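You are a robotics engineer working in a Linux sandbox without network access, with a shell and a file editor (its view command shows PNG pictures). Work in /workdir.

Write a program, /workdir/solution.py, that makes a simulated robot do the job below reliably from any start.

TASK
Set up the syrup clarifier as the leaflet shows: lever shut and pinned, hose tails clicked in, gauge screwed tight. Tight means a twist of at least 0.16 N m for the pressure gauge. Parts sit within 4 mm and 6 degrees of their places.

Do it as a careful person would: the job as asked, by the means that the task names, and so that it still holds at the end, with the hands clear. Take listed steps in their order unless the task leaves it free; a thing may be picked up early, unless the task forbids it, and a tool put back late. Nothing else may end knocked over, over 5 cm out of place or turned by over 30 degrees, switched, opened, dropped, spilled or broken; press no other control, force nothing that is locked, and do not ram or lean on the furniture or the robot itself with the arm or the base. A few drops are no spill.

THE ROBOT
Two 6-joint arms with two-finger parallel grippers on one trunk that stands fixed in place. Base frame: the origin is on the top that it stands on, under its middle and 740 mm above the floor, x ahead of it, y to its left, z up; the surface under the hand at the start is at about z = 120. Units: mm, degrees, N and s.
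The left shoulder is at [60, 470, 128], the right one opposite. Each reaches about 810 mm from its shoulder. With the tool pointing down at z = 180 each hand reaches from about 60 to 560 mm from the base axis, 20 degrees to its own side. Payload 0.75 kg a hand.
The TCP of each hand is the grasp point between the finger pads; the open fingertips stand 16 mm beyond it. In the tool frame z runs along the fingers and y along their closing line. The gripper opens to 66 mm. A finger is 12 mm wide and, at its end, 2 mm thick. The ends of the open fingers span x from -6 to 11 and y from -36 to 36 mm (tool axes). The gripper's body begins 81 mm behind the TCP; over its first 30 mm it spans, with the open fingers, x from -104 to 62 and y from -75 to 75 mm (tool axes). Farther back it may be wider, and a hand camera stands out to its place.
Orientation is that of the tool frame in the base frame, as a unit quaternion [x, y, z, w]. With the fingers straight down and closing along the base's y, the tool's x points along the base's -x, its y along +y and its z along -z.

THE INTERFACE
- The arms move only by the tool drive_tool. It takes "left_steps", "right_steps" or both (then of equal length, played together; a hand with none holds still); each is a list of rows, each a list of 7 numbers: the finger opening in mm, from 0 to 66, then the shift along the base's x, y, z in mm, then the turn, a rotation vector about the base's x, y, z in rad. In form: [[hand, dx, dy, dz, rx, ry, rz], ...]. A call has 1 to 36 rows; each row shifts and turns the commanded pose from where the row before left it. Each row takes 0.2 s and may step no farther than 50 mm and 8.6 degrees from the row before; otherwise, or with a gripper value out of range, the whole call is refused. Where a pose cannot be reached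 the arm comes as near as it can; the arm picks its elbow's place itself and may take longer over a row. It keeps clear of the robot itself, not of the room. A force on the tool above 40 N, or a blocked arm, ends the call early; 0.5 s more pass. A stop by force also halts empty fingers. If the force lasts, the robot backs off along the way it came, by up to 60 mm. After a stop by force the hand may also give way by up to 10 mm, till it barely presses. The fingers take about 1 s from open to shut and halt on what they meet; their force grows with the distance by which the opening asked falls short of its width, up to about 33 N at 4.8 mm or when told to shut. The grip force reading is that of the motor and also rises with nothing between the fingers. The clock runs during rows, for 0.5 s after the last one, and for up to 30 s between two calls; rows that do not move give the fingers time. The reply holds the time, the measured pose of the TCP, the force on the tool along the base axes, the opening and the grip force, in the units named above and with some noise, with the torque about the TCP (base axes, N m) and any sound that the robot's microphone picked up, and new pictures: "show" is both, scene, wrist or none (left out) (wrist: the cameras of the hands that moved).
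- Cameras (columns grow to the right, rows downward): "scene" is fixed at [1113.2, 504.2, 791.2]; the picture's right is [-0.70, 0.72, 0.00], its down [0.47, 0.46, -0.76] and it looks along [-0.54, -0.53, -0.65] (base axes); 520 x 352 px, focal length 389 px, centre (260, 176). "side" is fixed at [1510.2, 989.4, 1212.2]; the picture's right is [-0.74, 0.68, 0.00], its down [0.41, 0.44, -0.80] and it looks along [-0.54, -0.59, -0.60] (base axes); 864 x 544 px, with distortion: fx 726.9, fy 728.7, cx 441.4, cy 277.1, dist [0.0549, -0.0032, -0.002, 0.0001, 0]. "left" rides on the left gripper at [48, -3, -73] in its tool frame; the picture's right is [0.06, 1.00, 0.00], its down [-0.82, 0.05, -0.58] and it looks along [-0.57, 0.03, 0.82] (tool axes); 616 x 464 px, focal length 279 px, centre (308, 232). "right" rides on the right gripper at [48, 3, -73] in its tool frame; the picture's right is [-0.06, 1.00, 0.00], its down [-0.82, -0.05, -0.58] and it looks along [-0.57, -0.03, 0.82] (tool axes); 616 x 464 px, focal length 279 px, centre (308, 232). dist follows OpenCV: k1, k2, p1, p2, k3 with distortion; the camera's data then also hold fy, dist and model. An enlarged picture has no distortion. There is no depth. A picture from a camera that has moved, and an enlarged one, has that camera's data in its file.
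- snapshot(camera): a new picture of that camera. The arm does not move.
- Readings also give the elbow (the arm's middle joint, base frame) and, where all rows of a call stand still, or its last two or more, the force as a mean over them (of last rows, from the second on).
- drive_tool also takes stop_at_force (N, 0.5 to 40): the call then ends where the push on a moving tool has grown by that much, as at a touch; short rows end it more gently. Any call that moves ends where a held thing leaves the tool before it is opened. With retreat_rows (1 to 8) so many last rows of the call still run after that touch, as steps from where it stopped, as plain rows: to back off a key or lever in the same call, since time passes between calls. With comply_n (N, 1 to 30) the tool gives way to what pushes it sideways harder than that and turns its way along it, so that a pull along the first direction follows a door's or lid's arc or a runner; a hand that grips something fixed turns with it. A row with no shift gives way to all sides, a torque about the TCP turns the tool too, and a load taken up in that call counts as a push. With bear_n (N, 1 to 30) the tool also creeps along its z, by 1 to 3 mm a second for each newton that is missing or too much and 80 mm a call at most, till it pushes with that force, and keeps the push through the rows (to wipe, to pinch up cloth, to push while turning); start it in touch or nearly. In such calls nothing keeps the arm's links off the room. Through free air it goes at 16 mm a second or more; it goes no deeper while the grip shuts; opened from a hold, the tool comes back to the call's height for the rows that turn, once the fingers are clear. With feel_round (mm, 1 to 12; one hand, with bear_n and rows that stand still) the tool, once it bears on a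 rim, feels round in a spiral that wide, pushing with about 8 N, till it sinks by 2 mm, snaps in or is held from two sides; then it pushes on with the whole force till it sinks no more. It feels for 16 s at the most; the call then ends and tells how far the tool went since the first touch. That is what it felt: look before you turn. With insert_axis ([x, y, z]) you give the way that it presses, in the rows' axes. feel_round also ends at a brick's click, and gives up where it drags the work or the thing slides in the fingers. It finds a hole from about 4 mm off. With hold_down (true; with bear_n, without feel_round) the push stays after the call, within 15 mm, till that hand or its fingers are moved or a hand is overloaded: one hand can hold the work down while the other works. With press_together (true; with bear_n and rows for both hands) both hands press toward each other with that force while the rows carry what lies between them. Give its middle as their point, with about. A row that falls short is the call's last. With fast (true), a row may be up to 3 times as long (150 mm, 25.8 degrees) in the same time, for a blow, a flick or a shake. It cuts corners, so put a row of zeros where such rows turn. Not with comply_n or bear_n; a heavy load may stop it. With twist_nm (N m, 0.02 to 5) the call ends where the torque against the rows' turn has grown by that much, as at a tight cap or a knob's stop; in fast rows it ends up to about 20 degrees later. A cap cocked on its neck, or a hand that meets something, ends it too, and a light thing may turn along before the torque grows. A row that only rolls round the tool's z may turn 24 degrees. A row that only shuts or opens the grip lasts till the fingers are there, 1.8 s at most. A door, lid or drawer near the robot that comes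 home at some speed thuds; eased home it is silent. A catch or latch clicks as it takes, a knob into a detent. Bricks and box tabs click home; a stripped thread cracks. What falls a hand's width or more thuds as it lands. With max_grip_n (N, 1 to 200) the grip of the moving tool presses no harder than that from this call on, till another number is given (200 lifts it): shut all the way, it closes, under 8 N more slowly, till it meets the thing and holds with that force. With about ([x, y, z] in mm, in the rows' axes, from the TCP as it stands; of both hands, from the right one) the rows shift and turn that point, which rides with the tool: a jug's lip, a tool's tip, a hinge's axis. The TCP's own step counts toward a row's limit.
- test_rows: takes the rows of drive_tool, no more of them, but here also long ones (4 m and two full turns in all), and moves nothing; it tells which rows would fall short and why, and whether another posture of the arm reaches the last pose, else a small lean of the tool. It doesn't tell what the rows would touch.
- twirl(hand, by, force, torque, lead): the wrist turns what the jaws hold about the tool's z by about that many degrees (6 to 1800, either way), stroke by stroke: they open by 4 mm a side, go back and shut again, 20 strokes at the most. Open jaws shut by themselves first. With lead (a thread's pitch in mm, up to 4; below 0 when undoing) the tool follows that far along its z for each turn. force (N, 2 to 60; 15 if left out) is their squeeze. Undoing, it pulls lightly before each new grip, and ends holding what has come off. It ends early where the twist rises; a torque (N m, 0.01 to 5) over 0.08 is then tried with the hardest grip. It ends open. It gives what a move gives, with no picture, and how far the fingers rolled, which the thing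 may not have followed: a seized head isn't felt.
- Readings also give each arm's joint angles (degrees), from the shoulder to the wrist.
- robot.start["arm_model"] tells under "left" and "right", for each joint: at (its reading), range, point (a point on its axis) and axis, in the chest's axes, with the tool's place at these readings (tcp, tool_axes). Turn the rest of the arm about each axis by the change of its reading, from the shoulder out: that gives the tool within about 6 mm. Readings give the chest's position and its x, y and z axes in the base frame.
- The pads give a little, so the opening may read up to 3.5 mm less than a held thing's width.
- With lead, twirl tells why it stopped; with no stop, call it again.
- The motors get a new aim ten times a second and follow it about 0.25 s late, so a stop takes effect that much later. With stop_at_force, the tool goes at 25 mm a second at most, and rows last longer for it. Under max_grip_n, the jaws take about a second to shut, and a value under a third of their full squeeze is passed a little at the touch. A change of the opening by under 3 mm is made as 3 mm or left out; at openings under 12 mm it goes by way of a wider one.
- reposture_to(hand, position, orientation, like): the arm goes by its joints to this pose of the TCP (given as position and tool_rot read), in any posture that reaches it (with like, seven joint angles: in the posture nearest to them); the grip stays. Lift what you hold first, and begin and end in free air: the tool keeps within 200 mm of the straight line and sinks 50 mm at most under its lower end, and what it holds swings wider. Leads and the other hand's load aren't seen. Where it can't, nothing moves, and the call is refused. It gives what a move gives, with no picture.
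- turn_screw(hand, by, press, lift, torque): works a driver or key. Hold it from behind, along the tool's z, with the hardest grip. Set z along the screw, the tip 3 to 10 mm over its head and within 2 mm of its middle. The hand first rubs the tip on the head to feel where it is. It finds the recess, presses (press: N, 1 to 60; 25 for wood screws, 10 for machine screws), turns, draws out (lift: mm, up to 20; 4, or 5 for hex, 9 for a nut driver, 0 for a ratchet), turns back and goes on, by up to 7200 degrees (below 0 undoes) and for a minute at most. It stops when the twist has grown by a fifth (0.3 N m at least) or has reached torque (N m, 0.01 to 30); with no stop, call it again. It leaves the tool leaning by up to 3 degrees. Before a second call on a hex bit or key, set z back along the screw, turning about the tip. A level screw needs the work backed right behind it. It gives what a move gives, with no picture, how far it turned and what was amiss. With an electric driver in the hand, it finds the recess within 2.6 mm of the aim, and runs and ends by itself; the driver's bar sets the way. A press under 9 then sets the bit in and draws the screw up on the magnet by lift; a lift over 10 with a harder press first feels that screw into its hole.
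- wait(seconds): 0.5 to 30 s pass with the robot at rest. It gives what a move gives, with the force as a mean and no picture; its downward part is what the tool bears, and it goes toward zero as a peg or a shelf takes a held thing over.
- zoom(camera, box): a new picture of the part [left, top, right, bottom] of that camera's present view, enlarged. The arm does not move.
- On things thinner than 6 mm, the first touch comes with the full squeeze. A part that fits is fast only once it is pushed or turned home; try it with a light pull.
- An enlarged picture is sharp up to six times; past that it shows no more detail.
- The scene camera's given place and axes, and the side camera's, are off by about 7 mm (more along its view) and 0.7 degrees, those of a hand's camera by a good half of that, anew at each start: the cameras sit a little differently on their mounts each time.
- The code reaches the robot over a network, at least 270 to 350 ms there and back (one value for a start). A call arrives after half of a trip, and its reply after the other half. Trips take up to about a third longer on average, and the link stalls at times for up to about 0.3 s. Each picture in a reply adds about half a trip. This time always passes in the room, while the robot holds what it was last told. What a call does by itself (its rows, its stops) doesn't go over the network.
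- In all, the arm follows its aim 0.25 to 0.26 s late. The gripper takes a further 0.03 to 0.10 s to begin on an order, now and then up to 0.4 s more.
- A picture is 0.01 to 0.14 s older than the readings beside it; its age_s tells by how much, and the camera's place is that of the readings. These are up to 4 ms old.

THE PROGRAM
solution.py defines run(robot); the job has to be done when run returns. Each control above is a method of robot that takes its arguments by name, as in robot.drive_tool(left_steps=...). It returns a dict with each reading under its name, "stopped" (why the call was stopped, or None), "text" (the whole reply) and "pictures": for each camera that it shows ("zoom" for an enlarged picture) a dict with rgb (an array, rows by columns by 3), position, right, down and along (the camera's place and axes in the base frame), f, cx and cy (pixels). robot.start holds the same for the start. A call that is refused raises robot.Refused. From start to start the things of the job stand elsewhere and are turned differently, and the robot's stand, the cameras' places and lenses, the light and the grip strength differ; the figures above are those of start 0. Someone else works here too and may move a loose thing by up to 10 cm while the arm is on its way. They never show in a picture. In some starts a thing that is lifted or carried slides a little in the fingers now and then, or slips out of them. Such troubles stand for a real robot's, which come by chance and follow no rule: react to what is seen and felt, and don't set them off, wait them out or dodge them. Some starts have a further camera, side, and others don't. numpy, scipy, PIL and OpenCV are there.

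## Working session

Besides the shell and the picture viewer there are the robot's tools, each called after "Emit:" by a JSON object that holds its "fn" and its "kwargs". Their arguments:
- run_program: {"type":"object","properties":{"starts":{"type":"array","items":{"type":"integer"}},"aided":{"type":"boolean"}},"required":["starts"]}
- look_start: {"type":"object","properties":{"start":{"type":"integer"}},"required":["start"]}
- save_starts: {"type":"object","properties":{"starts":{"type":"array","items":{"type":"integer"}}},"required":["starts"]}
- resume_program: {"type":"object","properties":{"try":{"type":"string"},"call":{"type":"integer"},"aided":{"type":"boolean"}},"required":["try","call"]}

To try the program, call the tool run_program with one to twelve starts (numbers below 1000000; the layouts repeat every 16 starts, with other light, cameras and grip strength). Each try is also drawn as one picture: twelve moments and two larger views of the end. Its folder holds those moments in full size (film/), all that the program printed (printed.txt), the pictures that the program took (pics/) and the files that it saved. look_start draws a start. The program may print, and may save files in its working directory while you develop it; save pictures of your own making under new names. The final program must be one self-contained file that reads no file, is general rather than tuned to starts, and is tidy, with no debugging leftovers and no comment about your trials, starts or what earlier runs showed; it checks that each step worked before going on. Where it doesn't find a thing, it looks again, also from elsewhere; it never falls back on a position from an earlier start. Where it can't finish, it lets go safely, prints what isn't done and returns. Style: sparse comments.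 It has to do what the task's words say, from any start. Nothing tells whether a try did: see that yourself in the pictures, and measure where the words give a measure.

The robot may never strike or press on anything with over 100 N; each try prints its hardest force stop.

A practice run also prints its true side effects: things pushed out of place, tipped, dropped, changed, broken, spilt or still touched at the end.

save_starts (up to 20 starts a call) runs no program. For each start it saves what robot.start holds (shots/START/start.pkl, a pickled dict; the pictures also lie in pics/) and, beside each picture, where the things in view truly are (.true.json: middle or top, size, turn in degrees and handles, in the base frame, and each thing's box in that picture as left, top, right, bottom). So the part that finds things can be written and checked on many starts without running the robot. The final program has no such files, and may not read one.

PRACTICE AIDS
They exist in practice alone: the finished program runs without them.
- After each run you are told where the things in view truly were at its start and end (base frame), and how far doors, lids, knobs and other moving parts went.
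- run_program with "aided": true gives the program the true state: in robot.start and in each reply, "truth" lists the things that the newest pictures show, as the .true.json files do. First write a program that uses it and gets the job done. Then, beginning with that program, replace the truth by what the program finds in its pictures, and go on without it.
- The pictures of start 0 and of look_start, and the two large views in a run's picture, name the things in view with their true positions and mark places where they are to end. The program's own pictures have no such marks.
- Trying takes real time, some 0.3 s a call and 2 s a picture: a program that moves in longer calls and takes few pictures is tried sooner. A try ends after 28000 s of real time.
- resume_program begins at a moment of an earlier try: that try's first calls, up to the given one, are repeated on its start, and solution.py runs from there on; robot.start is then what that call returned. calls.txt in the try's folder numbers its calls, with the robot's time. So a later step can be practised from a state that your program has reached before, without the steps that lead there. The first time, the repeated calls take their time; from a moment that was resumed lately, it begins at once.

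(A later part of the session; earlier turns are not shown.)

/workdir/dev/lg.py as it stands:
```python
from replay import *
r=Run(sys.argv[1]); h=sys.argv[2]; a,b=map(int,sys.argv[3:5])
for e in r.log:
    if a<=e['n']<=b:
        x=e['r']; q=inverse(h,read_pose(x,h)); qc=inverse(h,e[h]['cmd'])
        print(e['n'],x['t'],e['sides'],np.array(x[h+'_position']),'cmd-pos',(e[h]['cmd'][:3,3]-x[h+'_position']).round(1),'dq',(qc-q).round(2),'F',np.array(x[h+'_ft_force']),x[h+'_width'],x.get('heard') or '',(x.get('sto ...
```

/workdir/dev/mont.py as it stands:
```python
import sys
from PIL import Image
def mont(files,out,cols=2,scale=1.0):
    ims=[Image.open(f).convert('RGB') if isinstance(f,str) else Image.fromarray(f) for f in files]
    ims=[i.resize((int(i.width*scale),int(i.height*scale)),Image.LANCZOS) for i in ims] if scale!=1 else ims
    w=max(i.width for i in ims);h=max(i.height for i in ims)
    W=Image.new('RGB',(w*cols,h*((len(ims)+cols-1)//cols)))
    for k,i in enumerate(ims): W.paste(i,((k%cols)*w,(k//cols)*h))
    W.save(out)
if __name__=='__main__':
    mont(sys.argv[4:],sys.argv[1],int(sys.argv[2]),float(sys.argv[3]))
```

```bash
cd /workdir/runs; for s in 53 58; do echo == $s; n=$(grep -n "is not home" 035_start$s/trace.txt | head -1 | cut -d: -f1); head -$n 035_start$s/trace.txt | grep -E "^plan (red|blue)|tip|lower|push|clicked|seated|call" | tail -20 | cut -c1-150; tail -n +$n 035_start$s/trace.txt | grep -E "^plan (red|blue)|push|clicked|seated|call" | head -9 | cut -c1-150; done; echo; for s in 51 54 55 56 57 59; do grep -E "^plan (red|blue)|snap|^seated (red|blue)" 035_start$s/trace.txt | grep -v SAYS | uniq | cut -c1-130; done
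```

```text
== 53
     lower [ 0.96 -0.84 16.23] 3.48 [ 1.4 -1.9 -0.3]
     lower [ 1.01 -0.2  15.37] 5.53 [ 2.1 -2.1  1.7]
  tip [ 0.03 -0.06  3.12] 0.62
  tip [-0.83  0.27  3.87] 0.3
  tip [ 0.74 -0.26  0.08] 0.34
  tip [ 0.47  0.06 -0.69] 0.16
     lower [ 1.2  -0.85  9.73] -0.85 [ 2.  -1.8  3.1]
     lower [ 1.76 -1.34  8.38] 0.65 [ 2.7 -2.9  3.4]
     lower [ 1.87 -1.56  7.03] 2.17 [ 1.3 -1.1  3. ]
     lower [ 1.59 -1.79  3.24] 1.25 [ 2.8 -1.8  2.5]
     lower [ 1.66 -1.43  1.37] 1.29 [ 2.  -2.   2.5]
  push 6 [ 1.59  1.11 -1.03  0.16 -0.2   0.19] [ 8.1 -8.6  4.6] []
  push 11 [ 1.45  1.08 -1.25  0.2  -0.17  0.1 ] [  9.9 -11.   11. ] []
  push 16 [ 0.48  1.19 -2.55  0.22  0.11 -0.2 ] [ 9.8 -9.7 14.6] []
  push 21 [ 0.21  1.32 -2.96  0.22  0.11 -0.21] [ 13.3 -15.   21. ] []
  push 26 [ 0.18  1.31 -3.09  0.19  0.16 -0.28] [ 18.5 -18.5  28.8] []
   call 681 drive_tool {} stopped in row 2 (left hand): the force on the tool passed its limit at 44 N (the readings are from after the stop); the com
  push 31 [ 0.5   1.1  -2.16  0.04 -0.08 -0.51] [-2.7  1.   1.4] []
clicked False
seated red [ 2.22  0.83  0.84  0.14 -0.86 -0.69]
plan red 0.38 tilts 50.86 50.0 grip [-6.94  0.   18.89] [ 0.77  0.   -0.64] to [470.84 -22.18 142.  ]
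  push 6 [ 0.37  1.04  0.46  0.38  0.06 -0.04] [ 4.  -5.4  2. ] []
  push 11 [ 0.2   1.26  0.17  0.42  0.2  -0.02] [ 5.6 -7.8  9.1] []
  push 16 [-0.19  1.13 -0.92  0.19  0.19 -0.13] [ 4.  -6.1 14.7] []
   call 789 SAYS heard: snap
  push 21 [-0.57  1.44 -2.05  0.3   0.39 -0.29] [ 12.1 -12.3  23.4] ['snap']
clicked True
   call 791 SAYS heard: pop
seated red [ 0.04  0.8  -0.27  0.43 -0.23 -0.24]
== 58
  tip [-0.93  0.72  1.93] 0.8
  tip [ 0.51 -0.33  1.92] 0.49
  tip [-0.96 -0.68  2.79] 0.84
  tip [1.34 1.49 0.32] 0.79
     lower [-0.01  0.61 10.42] -0.91 [ 0.1 -2.   1.9]
     lower [ 0.02 -0.06  7.93] -0.56 [-0.2  0.2  1.4]
     lower [ 0.41 -0.45  5.83] 0.18 [-2.7  2.   2.8]
     lower [ 0.37 -0.49  2.91] 0.1 [-1.1  2.   3.7]
     lower [ 0.46 -0.46  2.71] 2.72 [-3.6  8.   9.9]
  push 6 [-0.46 -0.32  0.7  -0.04 -0.35 -0.24] [ 3.1 -3.9 10.2] []
  push 11 [ 0.1  -0.14  0.4  -0.06 -0.38 -0.34] [ 4.5 -6.5 14.6] []
  push 16 [ 0.39 -0.2   0.21  0.07 -0.34  0.06] [ 4.9 -9.1 20.3] []
  push 21 [ 1.04  0.02 -0.88  0.14 -0.59 -0.04] [  7.5 -10.9  23.3] []
  push 26 [ 1.26  0.09 -1.09  0.43 -0.64  0.03] [ 6.1 -9.1 24.9] []
  push 31 [ 1.51  0.19 -1.18  0.57 -0.71  0.16] [ 7.2 -9.6 30.2] []
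  push 36 [ 2.47  0.47 -1.24  0.64 -1.05  0.63] [  8.8 -12.7  31.8] []
   call 836 drive_tool {} stopped in row 2 (left hand): the force on the tool passed its limit at 46 N (the readings are from after the stop); the com
  push 41 [ 2.32  1.17 -0.54  0.53 -1.01  0.56] [ 2.2 -2.7  2.2] []
clicked False
seated blue [-0.9  -0.58  1.15  0.6  -0.31  0.78]
plan blue 0.2 tilts 39.5 40.0 grip [ 4.73  1.72 19.94] [-0.6  -0.22 -0.77] to [402.12 -58.32 142.  ]
  push 6 [-0.47 -1.02  1.32 -0.18  0.24  0.25] [ 2.6 -0.8  5.1] []
  push 11 [-0.49 -1.06  1.21 -0.08  0.01  0.25] [ 2.6 -4.2 10. ] []
  push 16 [-0.23 -0.96  1.01  0.01 -0.11  0.18] [ 5.  -6.  15.9] []
   call 896 SAYS heard: snap
  push 21 [ 1.03 -0.84 -0.91  0.06 -0.72 -0.09] [ 3.1 -5.1 19. ] ['snap']
clicked True
seated blue [-0.03  0.14  0.16  0.44  0.1  -2.62]
CHECKPOINT 8 call 901 t 1564.7

plan red 0.74 tilts 50.0 50.0 grip [ 6.84  1.21 18.89] [-0.75 -0.13 -0.64] to [454.05 -95.86 142.  ]
  push 16 [ 0.71  0.14 -0.78 -0.16 -0.19 -0.28] [ 10.7 -15.3  14.9] ['snap']
seated red [-0.11 -0.03 -0.01 -0.04 -0.09  0.45]
plan blue 0.15 tilts 40.0 40.0 grip [ 4.96 -0.87 19.94] [-0.63  0.11 -0.77] to [359.58 -62.52 142.  ]
  push 21 [-0.17  0.6  -0.38  0.02 -0.52  0.08] [  7.2 -14.1  22.7] ['snap']
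seated blue [-1.57  0.44 -0.28 -0.24  0.14  0.08]
plan red 0.38 tilts 50.0 50.0 grip [ 6.84 -1.21 18.89] [-0.75  0.13 -0.64] to [470.39 -26.23 142.  ]
  push 21 [ 0.16 -1.35 -0.62 -0.08 -0.32 -0.34] [  9.8 -10.8  18.5] ['snap']
seated red [-0.36  0.08 -0.04 -0.11  0.5  -3.51]
plan blue 0.15 tilts 40.0 40.0 grip [-5.03  0.   19.94] [ 0.64  0.   -0.77] to [372.71 -51.84 142.  ]
plan blue 0.49 tilts 40.03 50.0 grip [-6.94  0.   18.89] [ 0.77  0.   -0.64] to [373.91 -51.73 142.  ]
  push 21 [-4.12 -0.09 -1.86  0.11  0.83 -0.59] [ 4.6 -7.  21. ] ['snap']
seated blue [ 0.24 -0.03  0.05  0.23 -0.53  4.28]
plan red 0.59 tilts 50.0 50.0 grip [ 6.84 -1.21 18.89] [-0.75  0.13 -0.64] to [545.91  -8.3  142.  ]
  push 16 [ 0.94 -0.03 -1.12 -0.05 -0.39 -0.16] [ 7.8 -8.4 15.2] ['snap']
seated red [-0.73  0.04 -0.28  0.4  -0.31  0.27]
plan blue 0.38 tilts 50.0 50.0 grip [ 6.01 -3.47 18.89] [-0.66  0.38 -0.64] to [453.11 -48.14 142.  ]
  push 21 [ 1.94 -1.08 -2.08 -0.67 -0.26 -0.48] [ 5.  -7.  19.3] ['snap']
seated blue [-0.19  0.03 -0.1   0.   -0.21 -0.34]
plan red 0.33 tilts 50.0 50.0 grip [ 5.32  4.46 18.89] [-0.59 -0.49 -0.64] to [494.79 -36.17 142.  ]
  push 21 [-0.21  0.82 -0.92  0.   -0.29 -0.25] [ 12.9 -14.9  22.4] ['snap']
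seated red [-0.26  0.09 -0.06  0.19  0.07 -0.55]
plan blue 0.36 tilts 40.0 40.0 grip [ 4.73 -1.72 19.94] [-0.6   0.22 -0.77] to [399.67 -69.47 142.  ]
  push 16 [-0.1  -0.1  -2.47  0.21 -0.49 -0.34] [ 3.4 -6.2 15.4] ['snap']
seated blue [-0.29  0.12 -0.06  0.05  0.07 -0.29]
plan red 0.36 tilts 50.0 50.0 grip [ 6.94 -0.   18.89] [-0.77  0.   -0.64] to [519.89 -17.16 142.  ]
  push 16 [ 0.13 -0.37  0.03 -0.04 -0.5   0.2 ] [ 7.8 -7.7 20.6] ['snap']
seated red [-0.17 -0.08 -0.08 -0.15  0.04 -0.32]
plan blue 0.25 tilts 40.0 40.0 grip [ 4.73 -1.72 19.94] [-0.6   0.22 -0.77] to [423.83 -46.88 142.  ]
  push 11 [-0.92 -0.   -0.28 -0.39 -0.04 -0.12] [ 1.7 -0.7 13. ] ['snap']
seated blue [-0.    0.42 -0.04  0.29 -0.43 -0.35]
plan red 0.5 tilts 50.0 50.0 grip [ 6.52  2.37 18.89] [-0.72 -0.26 -0.64] to [531.84 -15.7  142.  ]
  push 16 [ 0.66 -0.91  0.04 -0.38 -0.31 -0.58] [ 10.4 -10.9  19.4] ['snap']
seated red [-0.86 -0.42  0.69 -0.05 -0.23 -0.27]
plan blue 0.38 tilts 50.0 50.0 grip [ 6.84 -1.21 18.89] [-0.75  0.13 -0.64] to [437.96 -51.45 142.  ]
  push 26 [ 0.97 -0.24 -0.04  0.44 -0.46 -0.16] [ 14.1 -20.   21.7] ['snap']
seated blue [-1.37  0.34 -0.47 -0.01  0.54 -0.25]
```

```bash
cd /workdir/runs; for s in $(seq 48 59); do echo "== $s"; awk '/DONE 2/{f=1} /DONE 3|TROUBLE/{if(f)exit} f' 035_start$s/trace.txt | grep -E "^plan pan|refit pan|lower|pan at|pushed|observe press" | cut -c1-100 | awk '/plan pan/{print; next} /refit pan/{printf "%s ", $0; next} /observe/{printf "[obs %s] ", $6; next} /lower/{l=$0; next} {if(l)print "\n" l; l=""; print}' | sed 's/refit pan//g' | cut -c1-330; done
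```

```text
== 48
plan pan 0.64 tilts 59.67 60.0 grip [  6.93 -76.7   31.  ] [-0.87  0.   -0.5 ] to [526.77  36.68   5
 0.62 [ 0.62  0.28  0.03 -1.08  0.65 -0.68]  0.81 [ 1.01  0.17 -0.18 -0.21  0.4  -0.26] [obs 0.98]  0.64 [-0.29 -0.33  0.08 -0.2   0.17  0.4 ] [obs 0.0] [obs 0.0] [obs 0.84] [obs 0.0] [obs 0.0] [obs 0.83] [obs 0.0] [obs 0.0] [obs 0.84]  0.78 [ 1.06 -0.44  0.18  0.15 -0.12 -0.52] [obs 0.65]  0.62 [ 0.94  0.52 -0.54  0.81 -0.4   0
     lower [2.1  0.24 5.72] 6.22 [-3.2  1.6  0.8]
pan at [  1.81 -55.83   4.36   0.66  -0.38   0.21]
pushed [-0.04  1.89 -1.13]
[obs 0.67]  0.71 [-1.48  1.55  0.21 -0.24  0.21 -1.61] pan at [-1.48  1.55  0.21 -0.24  0.21 -1.61]
== 49
plan pan 0.27 tilts 45.94 45.0 grip [  5.66 -76.7   32.66] [-0.71  0.   -0.71] to [476.71  45.13   5
 0.64 [-0.69  0.04  0.11  0.07  0.28  0.07]  0.84 [ 1.42 -0.08  0.89  0.03 -0.4  -0.52] [obs 0.81]  0.76 [ 0.24 -0.56 -0.42 -0.36  0.09  0.31] [obs 0.84] [obs 0.8]  0.66 [ 0.5   0.62  0.09  1.04 -0.15 -0.81] [obs 0.65] [obs 0.65]  0.59 [-1.12  3.02 -0.25 -0.55 -0.06 -0.22] 
     lower [ 0.23 -0.74  2.58] 2.41 [-2.9  1.3  2. ]
pan at [ -0.57 -54.59   1.96  -0.36   0.2    0.53]
pushed [-2.38  1.1  -0.43]
[obs 0.68]  0.72 [-2.21  2.18  0.46 -0.37 -0.14 -0.05] pan at [-2.21  2.18  0.46 -0.37 -0.14 -0.05]
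== 50
plan pan 0.49 tilts 55.86 55.0 grip [  6.55 -76.7   31.59] [-0.82  0.   -0.57] to [500.25  40.41   5
 0.7 [ 0.03  0.28 -0.43 -0.08  0.08 -0.15]  0.81 [ 1.72 -0.29  0.09 -0.46 -0.29  0.86] [obs 0.65]  0.52 [-0.17 -0.05  0.57 -0.09  0.19 -0.14] [obs 0.0] [obs 0.0] [obs 0.8] [obs 0.0] [obs 0.0] [obs 0.81] [obs 0.0] [obs 0.0] [obs 0.81]  0.48 [ 0.    0.2  -0.02  0.39 -0.48  0.07]  0.76 [-0.25  0.01 -5.06 -0.98  0.64  0.91] [obs 0.4
     lower [0.65 0.32 3.44] 4.02 [-3.4  1.6  0.2]
pan at [  3.05 -54.44   5.3   -1.47  -1.18  -0.46]
pushed [-0.57  0.99 -1.54]
[obs 0.73]  0.72 [-1.24  2.04  0.12 -0.03  0.84 -1.5 ] pan at [-1.24  2.04  0.12 -0.03  0.84 -1.5 ]
== 51
plan pan 0.95 tilts 59.83 60.0 grip [  6.93 -76.7   31.  ] [-0.87  0.   -0.5 ] to [551.61  -0.04   5
 0.59 [-0.36  1.49  0.52  0.62  0.27 -0.48]  0.78 [ 1.18  0.28 -0.36 -0.72  0.01  0.43] [obs 0.0] [obs 0.0] [obs 0.88] [obs 0.0] [obs 0.0] [obs 0.89] [obs 0.0] [obs 0.0] [obs 0.89]  0.79 [ 0.43 -0.04  0.96  0.15 -0.06 -0.48] [obs 0.0] [obs 0.0] [obs 0.89] [obs 0.0] [obs 0.0] [obs 0.89] [obs 0.0] [obs 0.0] [obs 0.89]  0.77 [ 1.42
     lower [ 3.67 -1.1  13.95] 9.85 [ 1.  -0.4  1.2]
pan at [  1.34 -58.16   3.71  -0.14  -0.72  -1.07]
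pushed [  1.02 -15.35  -3.72]
[obs 0.66]  0.77 [-1.25  1.01  0.27 -0.2  -0.2  -3.25] pan at [ -1.25 -14.34   0.27  -0.2   -0.2   -3.25]
pushed [ 1.24  1.01 -3.81]
[obs 0.72]  0.7 [-2.18  1.86  0.21 -0.22  1.01 -0.78] pan at [-2.18  1.86  0.21 -0.22  1.01 -0.78]
== 52
plan pan 0.76 tilts 60.05 60.0 grip [  6.93 -76.7   31.  ] [-0.87  0.   -0.5 ] to [528.59  28.58   5
 0.68 [ 1.57  0.37  0.02  0.48 -0.68 -0.48]  0.78 [ 1.52 -0.37 -0.08 -0.29 -0.36  1.11] [obs 0.92]  0.71 [-1.66 -0.42  0.31  0.05  1.37 -0.72] [obs 0.89] [obs 0.0] [obs 0.83] [obs 0.0] [obs 0.0] [obs 0.83]  0.84 [-3.38  0.35 -0.9   0.16 -0.11  0.16] [obs 0.55] [obs 0.55] [obs 0.55] [obs 0.55]  0.16 [ 0.19 -1.05 -0.17 -0.53  0.11
== 53
plan pan 0.35 tilts 49.75 50.0 grip [  6.13 -76.7   32.14] [-0.77  0.   -0.64] to [479.69  36.89   5
 0.75 [ 1.34  0.94  1.16 -0.56 -0.3   0.3 ]  0.82 [-0.63  0.18 -0.69 -0.46  0.42  0.32] [obs 0.79]  0.72 [-0.3   0.52  0.41  0.27  1.11 -1.28] [obs 0.0] [obs 0.0] [obs 0.84] [obs 0.0] [obs 0.0] [obs 0.82] [obs 0.0] [obs 0.0] [obs 0.82]  0.62 [-0.24 -0.28 -0.91  0.18 -0.83  0.03] [obs 0.68]  0.67 [ 0.39  0.21 -0.2   0.49 -0.19  0
     lower [-1.07 -0.51  2.39] 2.84 [-0.7  1.2  1.1]
pan at [  0.77 -54.73   2.08   0.56  -0.15   0.36]
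pushed [0.99 1.7  0.95]
[obs 0.67]  0.71 [-1.4   2.38  0.66  0.06  0.37 -0.73] pan at [-1.4   2.38  0.66  0.06  0.37 -0.73]
== 54
plan pan 0.33 tilts 55.21 55.0 grip [  6.55 -76.7   31.59] [-0.82  0.   -0.57] to [481.94  35.2    5
 0.71 [ 0.02 -0.15  0.49 -0.36  0.65 -0.42]  0.81 [ 0.57 -0.5  -0.1  -0.45 -0.06  1.27] [obs 0.92]  0.7 [-0.29 -0.35 -0.14 -0.31  0.25 -0.54] [obs 0.0] [obs 0.0] [obs 0.87] [obs 0.0] [obs 0.0] [obs 0.87] [obs 0.0] [obs 0.0] [obs 0.87]  0.75 [ 0.5   0.4  -0.03  0.22  0.02 -0.13] [obs 0.69]  0.71 [-0.43  0.76 -0.7  -0.59 -0.23 -0.
     lower [-0.14 -0.48  1.68] 1.09 [-4.2  2.5  1.8]
pan at [ -1.92 -54.07   2.29  -0.44  -0.24  -0.65]
pushed [-0.12 -0.26 -0.92]
[obs 0.73]  0.72 [-1.7   2.36  0.3  -0.12  0.65 -1.89] pan at [-1.7   2.1   0.3  -0.12  0.65 -1.89]
== 55
plan pan 0.74 tilts 60.54 60.0 grip [  6.93 -76.7   31.  ] [-0.87  0.   -0.5 ] to [548.22  53.65   5
 0.73 [ 0.88 -0.65 -0.36 -0.07  0.18  0.12]  0.78 [ 0.67 -0.18 -0.11 -0.18  0.02 -0.27] [obs 0.0] [obs 0.0] [obs 0.86] [obs 0.0] [obs 0.0] [obs 0.86] [obs 0.0] [obs 0.0] [obs 0.86]  0.74 [-0.11  0.23 -0.38 -0.11  0.17  0.09] [obs 0.81]  0.71 [-0.37 -0.26 -0.57  0.07 -1.1   0.23] [obs 0.75]  0.82 [-1.65  0.18 -0.09  0.08 -0.09 -0
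     lower [ 1.6  -1.03  2.88] 3.72 [-0.5  1.4  1.2]
pan at [ -1.18 -55.45   1.02   0.05  -0.25  -0.37]
pushed [ 0.34  1.87 -4.07]
[obs 0.72]  0.74 [-2.2   2.13  0.18 -0.11  0.43 -0.65] pan at [-2.2   2.13  0.18 -0.11  0.43 -0.65]
== 56
plan pan 0.46 tilts 54.11 55.0 grip [  6.55 -76.7   31.59] [-0.82  0.   -0.57] to [496.57  25.93   5
 0.59 [ 0.4   0.03  0.25 -0.91  0.31 -0.51]  0.69 [ 0.62 -0.4  -0.35 -0.56  0.28  1.51] [obs 0.69] [obs 0.71]  0.56 [-1.56 -0.4  -0.8  -0.18  1.   -0.4 ] [obs 0.0] [obs 0.0] [obs 0.81] [obs 0.0] [obs 0.0] [obs 0.8] [obs 0.0] [obs 0.0] [obs 0.8]  0.73 [ 0.39  0.33  0.13  0.13  0.09 -0.51] [obs 0.62]  0.67 [ 2.16  0.28 -1.36  0.44
     lower [ 1.44 -0.76  6.06] 7.0 [ 1.9 -0.2  1.2]
pan at [  2.1  -56.11   4.56   0.22  -0.87  -0.19]
pushed [-1.05  1.58 -2.59]
[obs 0.71] [obs 0.71]  0.76 [-1.64  2.68  0.5   0.13  0.35 -1.71] pan at [-1.64  2.68  0.5   0.13  0.35 -1.71]
== 57
plan pan 0.89 tilts 60.63 60.0 grip [  6.93 -76.7   31.  ] [-0.87  0.   -0.5 ] to [530.15  43.48   5
 0.74 [-0.03  0.24  0.65 -0.32  0.17  0.01]  0.62 [ 0.45  0.15 -0.09 -0.17 -0.03  0.34] [obs 0.0] [obs 0.0] [obs 0.85] [obs 0.0] [obs 0.0] [obs 0.85] [obs 0.0] [obs 0.0] [obs 0.85]  0.65 [-0.21  0.03 -0.29 -0.11  0.1  -0.24] [obs 0.0] [obs 0.0] [obs 0.79] [obs 0.0] [obs 0.0] [obs 0.8] [obs 0.0] [obs 0.0] [obs 0.8]  0.68 [ 0.44 -
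     lower [ 0.3  -0.73  1.62] 1.99 [-1.7 -0.2  0.3]
pan at [ -2.09 -55.05   1.28  -0.42   0.    -0.44]
pushed [-4.16 -2.46 -1.  ]
[obs 0.65]  0.58 [-0.69  1.8   0.55  0.24  0.57 -0.63] pan at [-0.69 -0.66  0.55  0.24  0.57 -0.63]
== 58
plan pan 0.45 tilts 60.04 60.0 grip [  6.93 -76.7   31.  ] [-0.87  0.   -0.5 ] to [507.95  33.21   5
 0.69 [-0.44  0.58  0.   -0.01  0.08 -0.31]  0.76 [ 1.53  0.13  0.65 -0.46  0.76  0.07] [obs 0.89] [obs 0.91]  0.74 [-0.32 -0.12 -0.02  0.06  0.05  0.29] [obs 0.0] [obs 0.31] [obs 0.83] [obs 0.0] [obs 0.32] [obs 0.82] [obs 0.0] [obs 0.0] [obs 0.83]  0.72 [ 0.3   0.44 -0.51 -0.4   0.   -0.64] [obs 0.7]  0.77 [-1.23 -1.13 -0.5  -0
     lower [-0.56  0.89  2.25] 2.94 [ 0.4 -0.1  1.2]
pan at [ -0.14 -56.28   1.47  -0.37  -0.54   0.26]
pushed [-0.87  1.33 -1.88]
[obs 0.71]  0.8 [-1.1   1.95 -0.07 -0.19  0.01 -1.63] pan at [-1.1   1.95 -0.07 -0.19  0.01 -1.63]
== 59
plan pan 0.76 tilts 61.18 60.0 grip [  6.93 -76.7   31.  ] [-0.87  0.   -0.5 ] to [533.89  44.99   5
 0.7 [ 0.28  0.52  0.89  1.21 -0.66 -0.11]  0.76 [ 1.33  0.29  0.52  0.01 -0.14 -0.35] [obs 0.0] [obs 0.0] [obs 0.85] [obs 0.0] [obs 0.0] [obs 0.85] [obs 0.0] [obs 0.0] [obs 0.84]  0.58 [-1.16 -0.13 -0.22 -0.25  0.46  0.07] [obs 0.0] [obs 0.0] [obs 0.84] [obs 0.0] [obs 0.0] [obs 0.84] [obs 0.0] [obs 0.0] [obs 0.84]  0.6 [-0.21  
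     lower [ 0.97 -1.83  1.97] 2.22 [-2.8  1.9  1.2]
pan at [ -1.07 -59.22   1.04  -0.23  -0.33   0.88]
pushed [ 0.19  0.28 -0.36]
[obs 0.69] [obs 0.69]  0.67 [-1.36  1.7   0.07 -0.28 -0.06 -2.12] pan at [-1.36  1.7   0.07 -0.28 -0.06 -2.12]
```

```bash
cd /workdir/runs/035_start52; ls *.png | grep -i pan | tr '\n' ' '; python3 ../../dev/mont.py /workdir/pics/a.png 2 1 missingpan168.png $(ls seekpan1[7-9]*.png | head -1); cd ../../dev; python3 lg.py 035_start52 left 155 166 | cut -c1-200
```

```text
missingpan168.png seekpan139.png seekpan178.png seekpan188.png seekpan192.png seekpan214.png seekpan218.png seekpan234.png seekpan238.png seekpan242.png seekpan257.png seekpan261.png seekpan282.png seekpan286.png seekpan302.png seekpan306.png seekpan310.png seekpan325.png seekpan329.png seekpan345.png seekpan349.png seekpan353.png seekpan64.png takepan141.png takepan66.png 156 419.6 ['left'] [621.9  78.2  34.1] cmd-pos [-1.1 -9.4 12. ] dq [-0.71 -0.32 -1.08 -0.41  0.08 -0.61] F [-6.5  2.7 -0.5] 2.3  
157 420.7 ['left'] [622.4  76.7  33.1] cmd-pos [ -4.  -13.9  14.1] dq [-1.21 -0.73 -0.5  -0.91 -0.52 -0.87] F [-6.4  3.5  0.9] 2.3  
158 421.8 ['left'] [622.8  76.6  30.5] cmd-pos [ -5.8 -17.7  33.3] dq [-1.56 -2.55 -0.26 -0.56 -0.29 -0.9 ] F [11.8 -2.1 -3.8] 2.3  
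159 422.8 ['left'] [622.4  75.8  34. ] cmd-pos [ -8.2 -21.7  36.2] dq [-1.92 -2.55 -0.82 -0.11  0.1  -1.45] F [ 7.4 -1.6 -4.8] 2.3  
160 423.8 ['left'] [622.4  75.4  34.9] cmd-pos [-11.1 -24.8  35.7] dq [-2.24 -2.51 -0.84 -0.06  0.24 -2.03] F [ 7.9 -0.6 -3.7] 2.3  
161 425.2 ['left'] [622.3  74.2  36.3] cmd-pos [-12.3 -22.9  10.9] dq [-2.17 -0.48 -0.6  -0.5  -0.14 -1.69] F [-0.5  3.3 -0.4] 2.3  
162 426.6 ['left'] [622.5  73.4  34.3] cmd-pos [-12.3 -21.9   8.3] dq [-2.15 -0.36 -0.56 -0.03 -0.17 -1.72] F [3.4 0.9 0.6] 2.3  
163 427.6 ['left'] [622.4  73.3  33.6] cmd-pos [-12.4 -21.8   7.5] dq [-2.11 -0.25 -0.65 -0.07 -0.06 -1.52] F [3.3 2.7 1.4] 2.3  
164 430.8 ['left'] [613.5  93.3  42.1] cmd-pos [-45.8 -58.9  18.2] dq [-6.18 -1.69  0.03  0.65  1.1  -2.28] F [21.8  0.6 -1.9] 2.3  
165 432.2 ['left'] [609.   88.4  41.7] cmd-pos [-41.3 -54.   18.6] dq [-5.7  -1.69  0.01  0.43  0.74 -1.43] F [17.5  1.8 -1.5] 14.4  
166 434.9 ['left'] [593.1 126.6  62. ] cmd-pos [ 1.5 -3.5 26.1] dq [-0.32 -2.35  0.   -0.31 -0.37 -0.16] F [ 5.7 -3.6 -2.5] 12.5  
```

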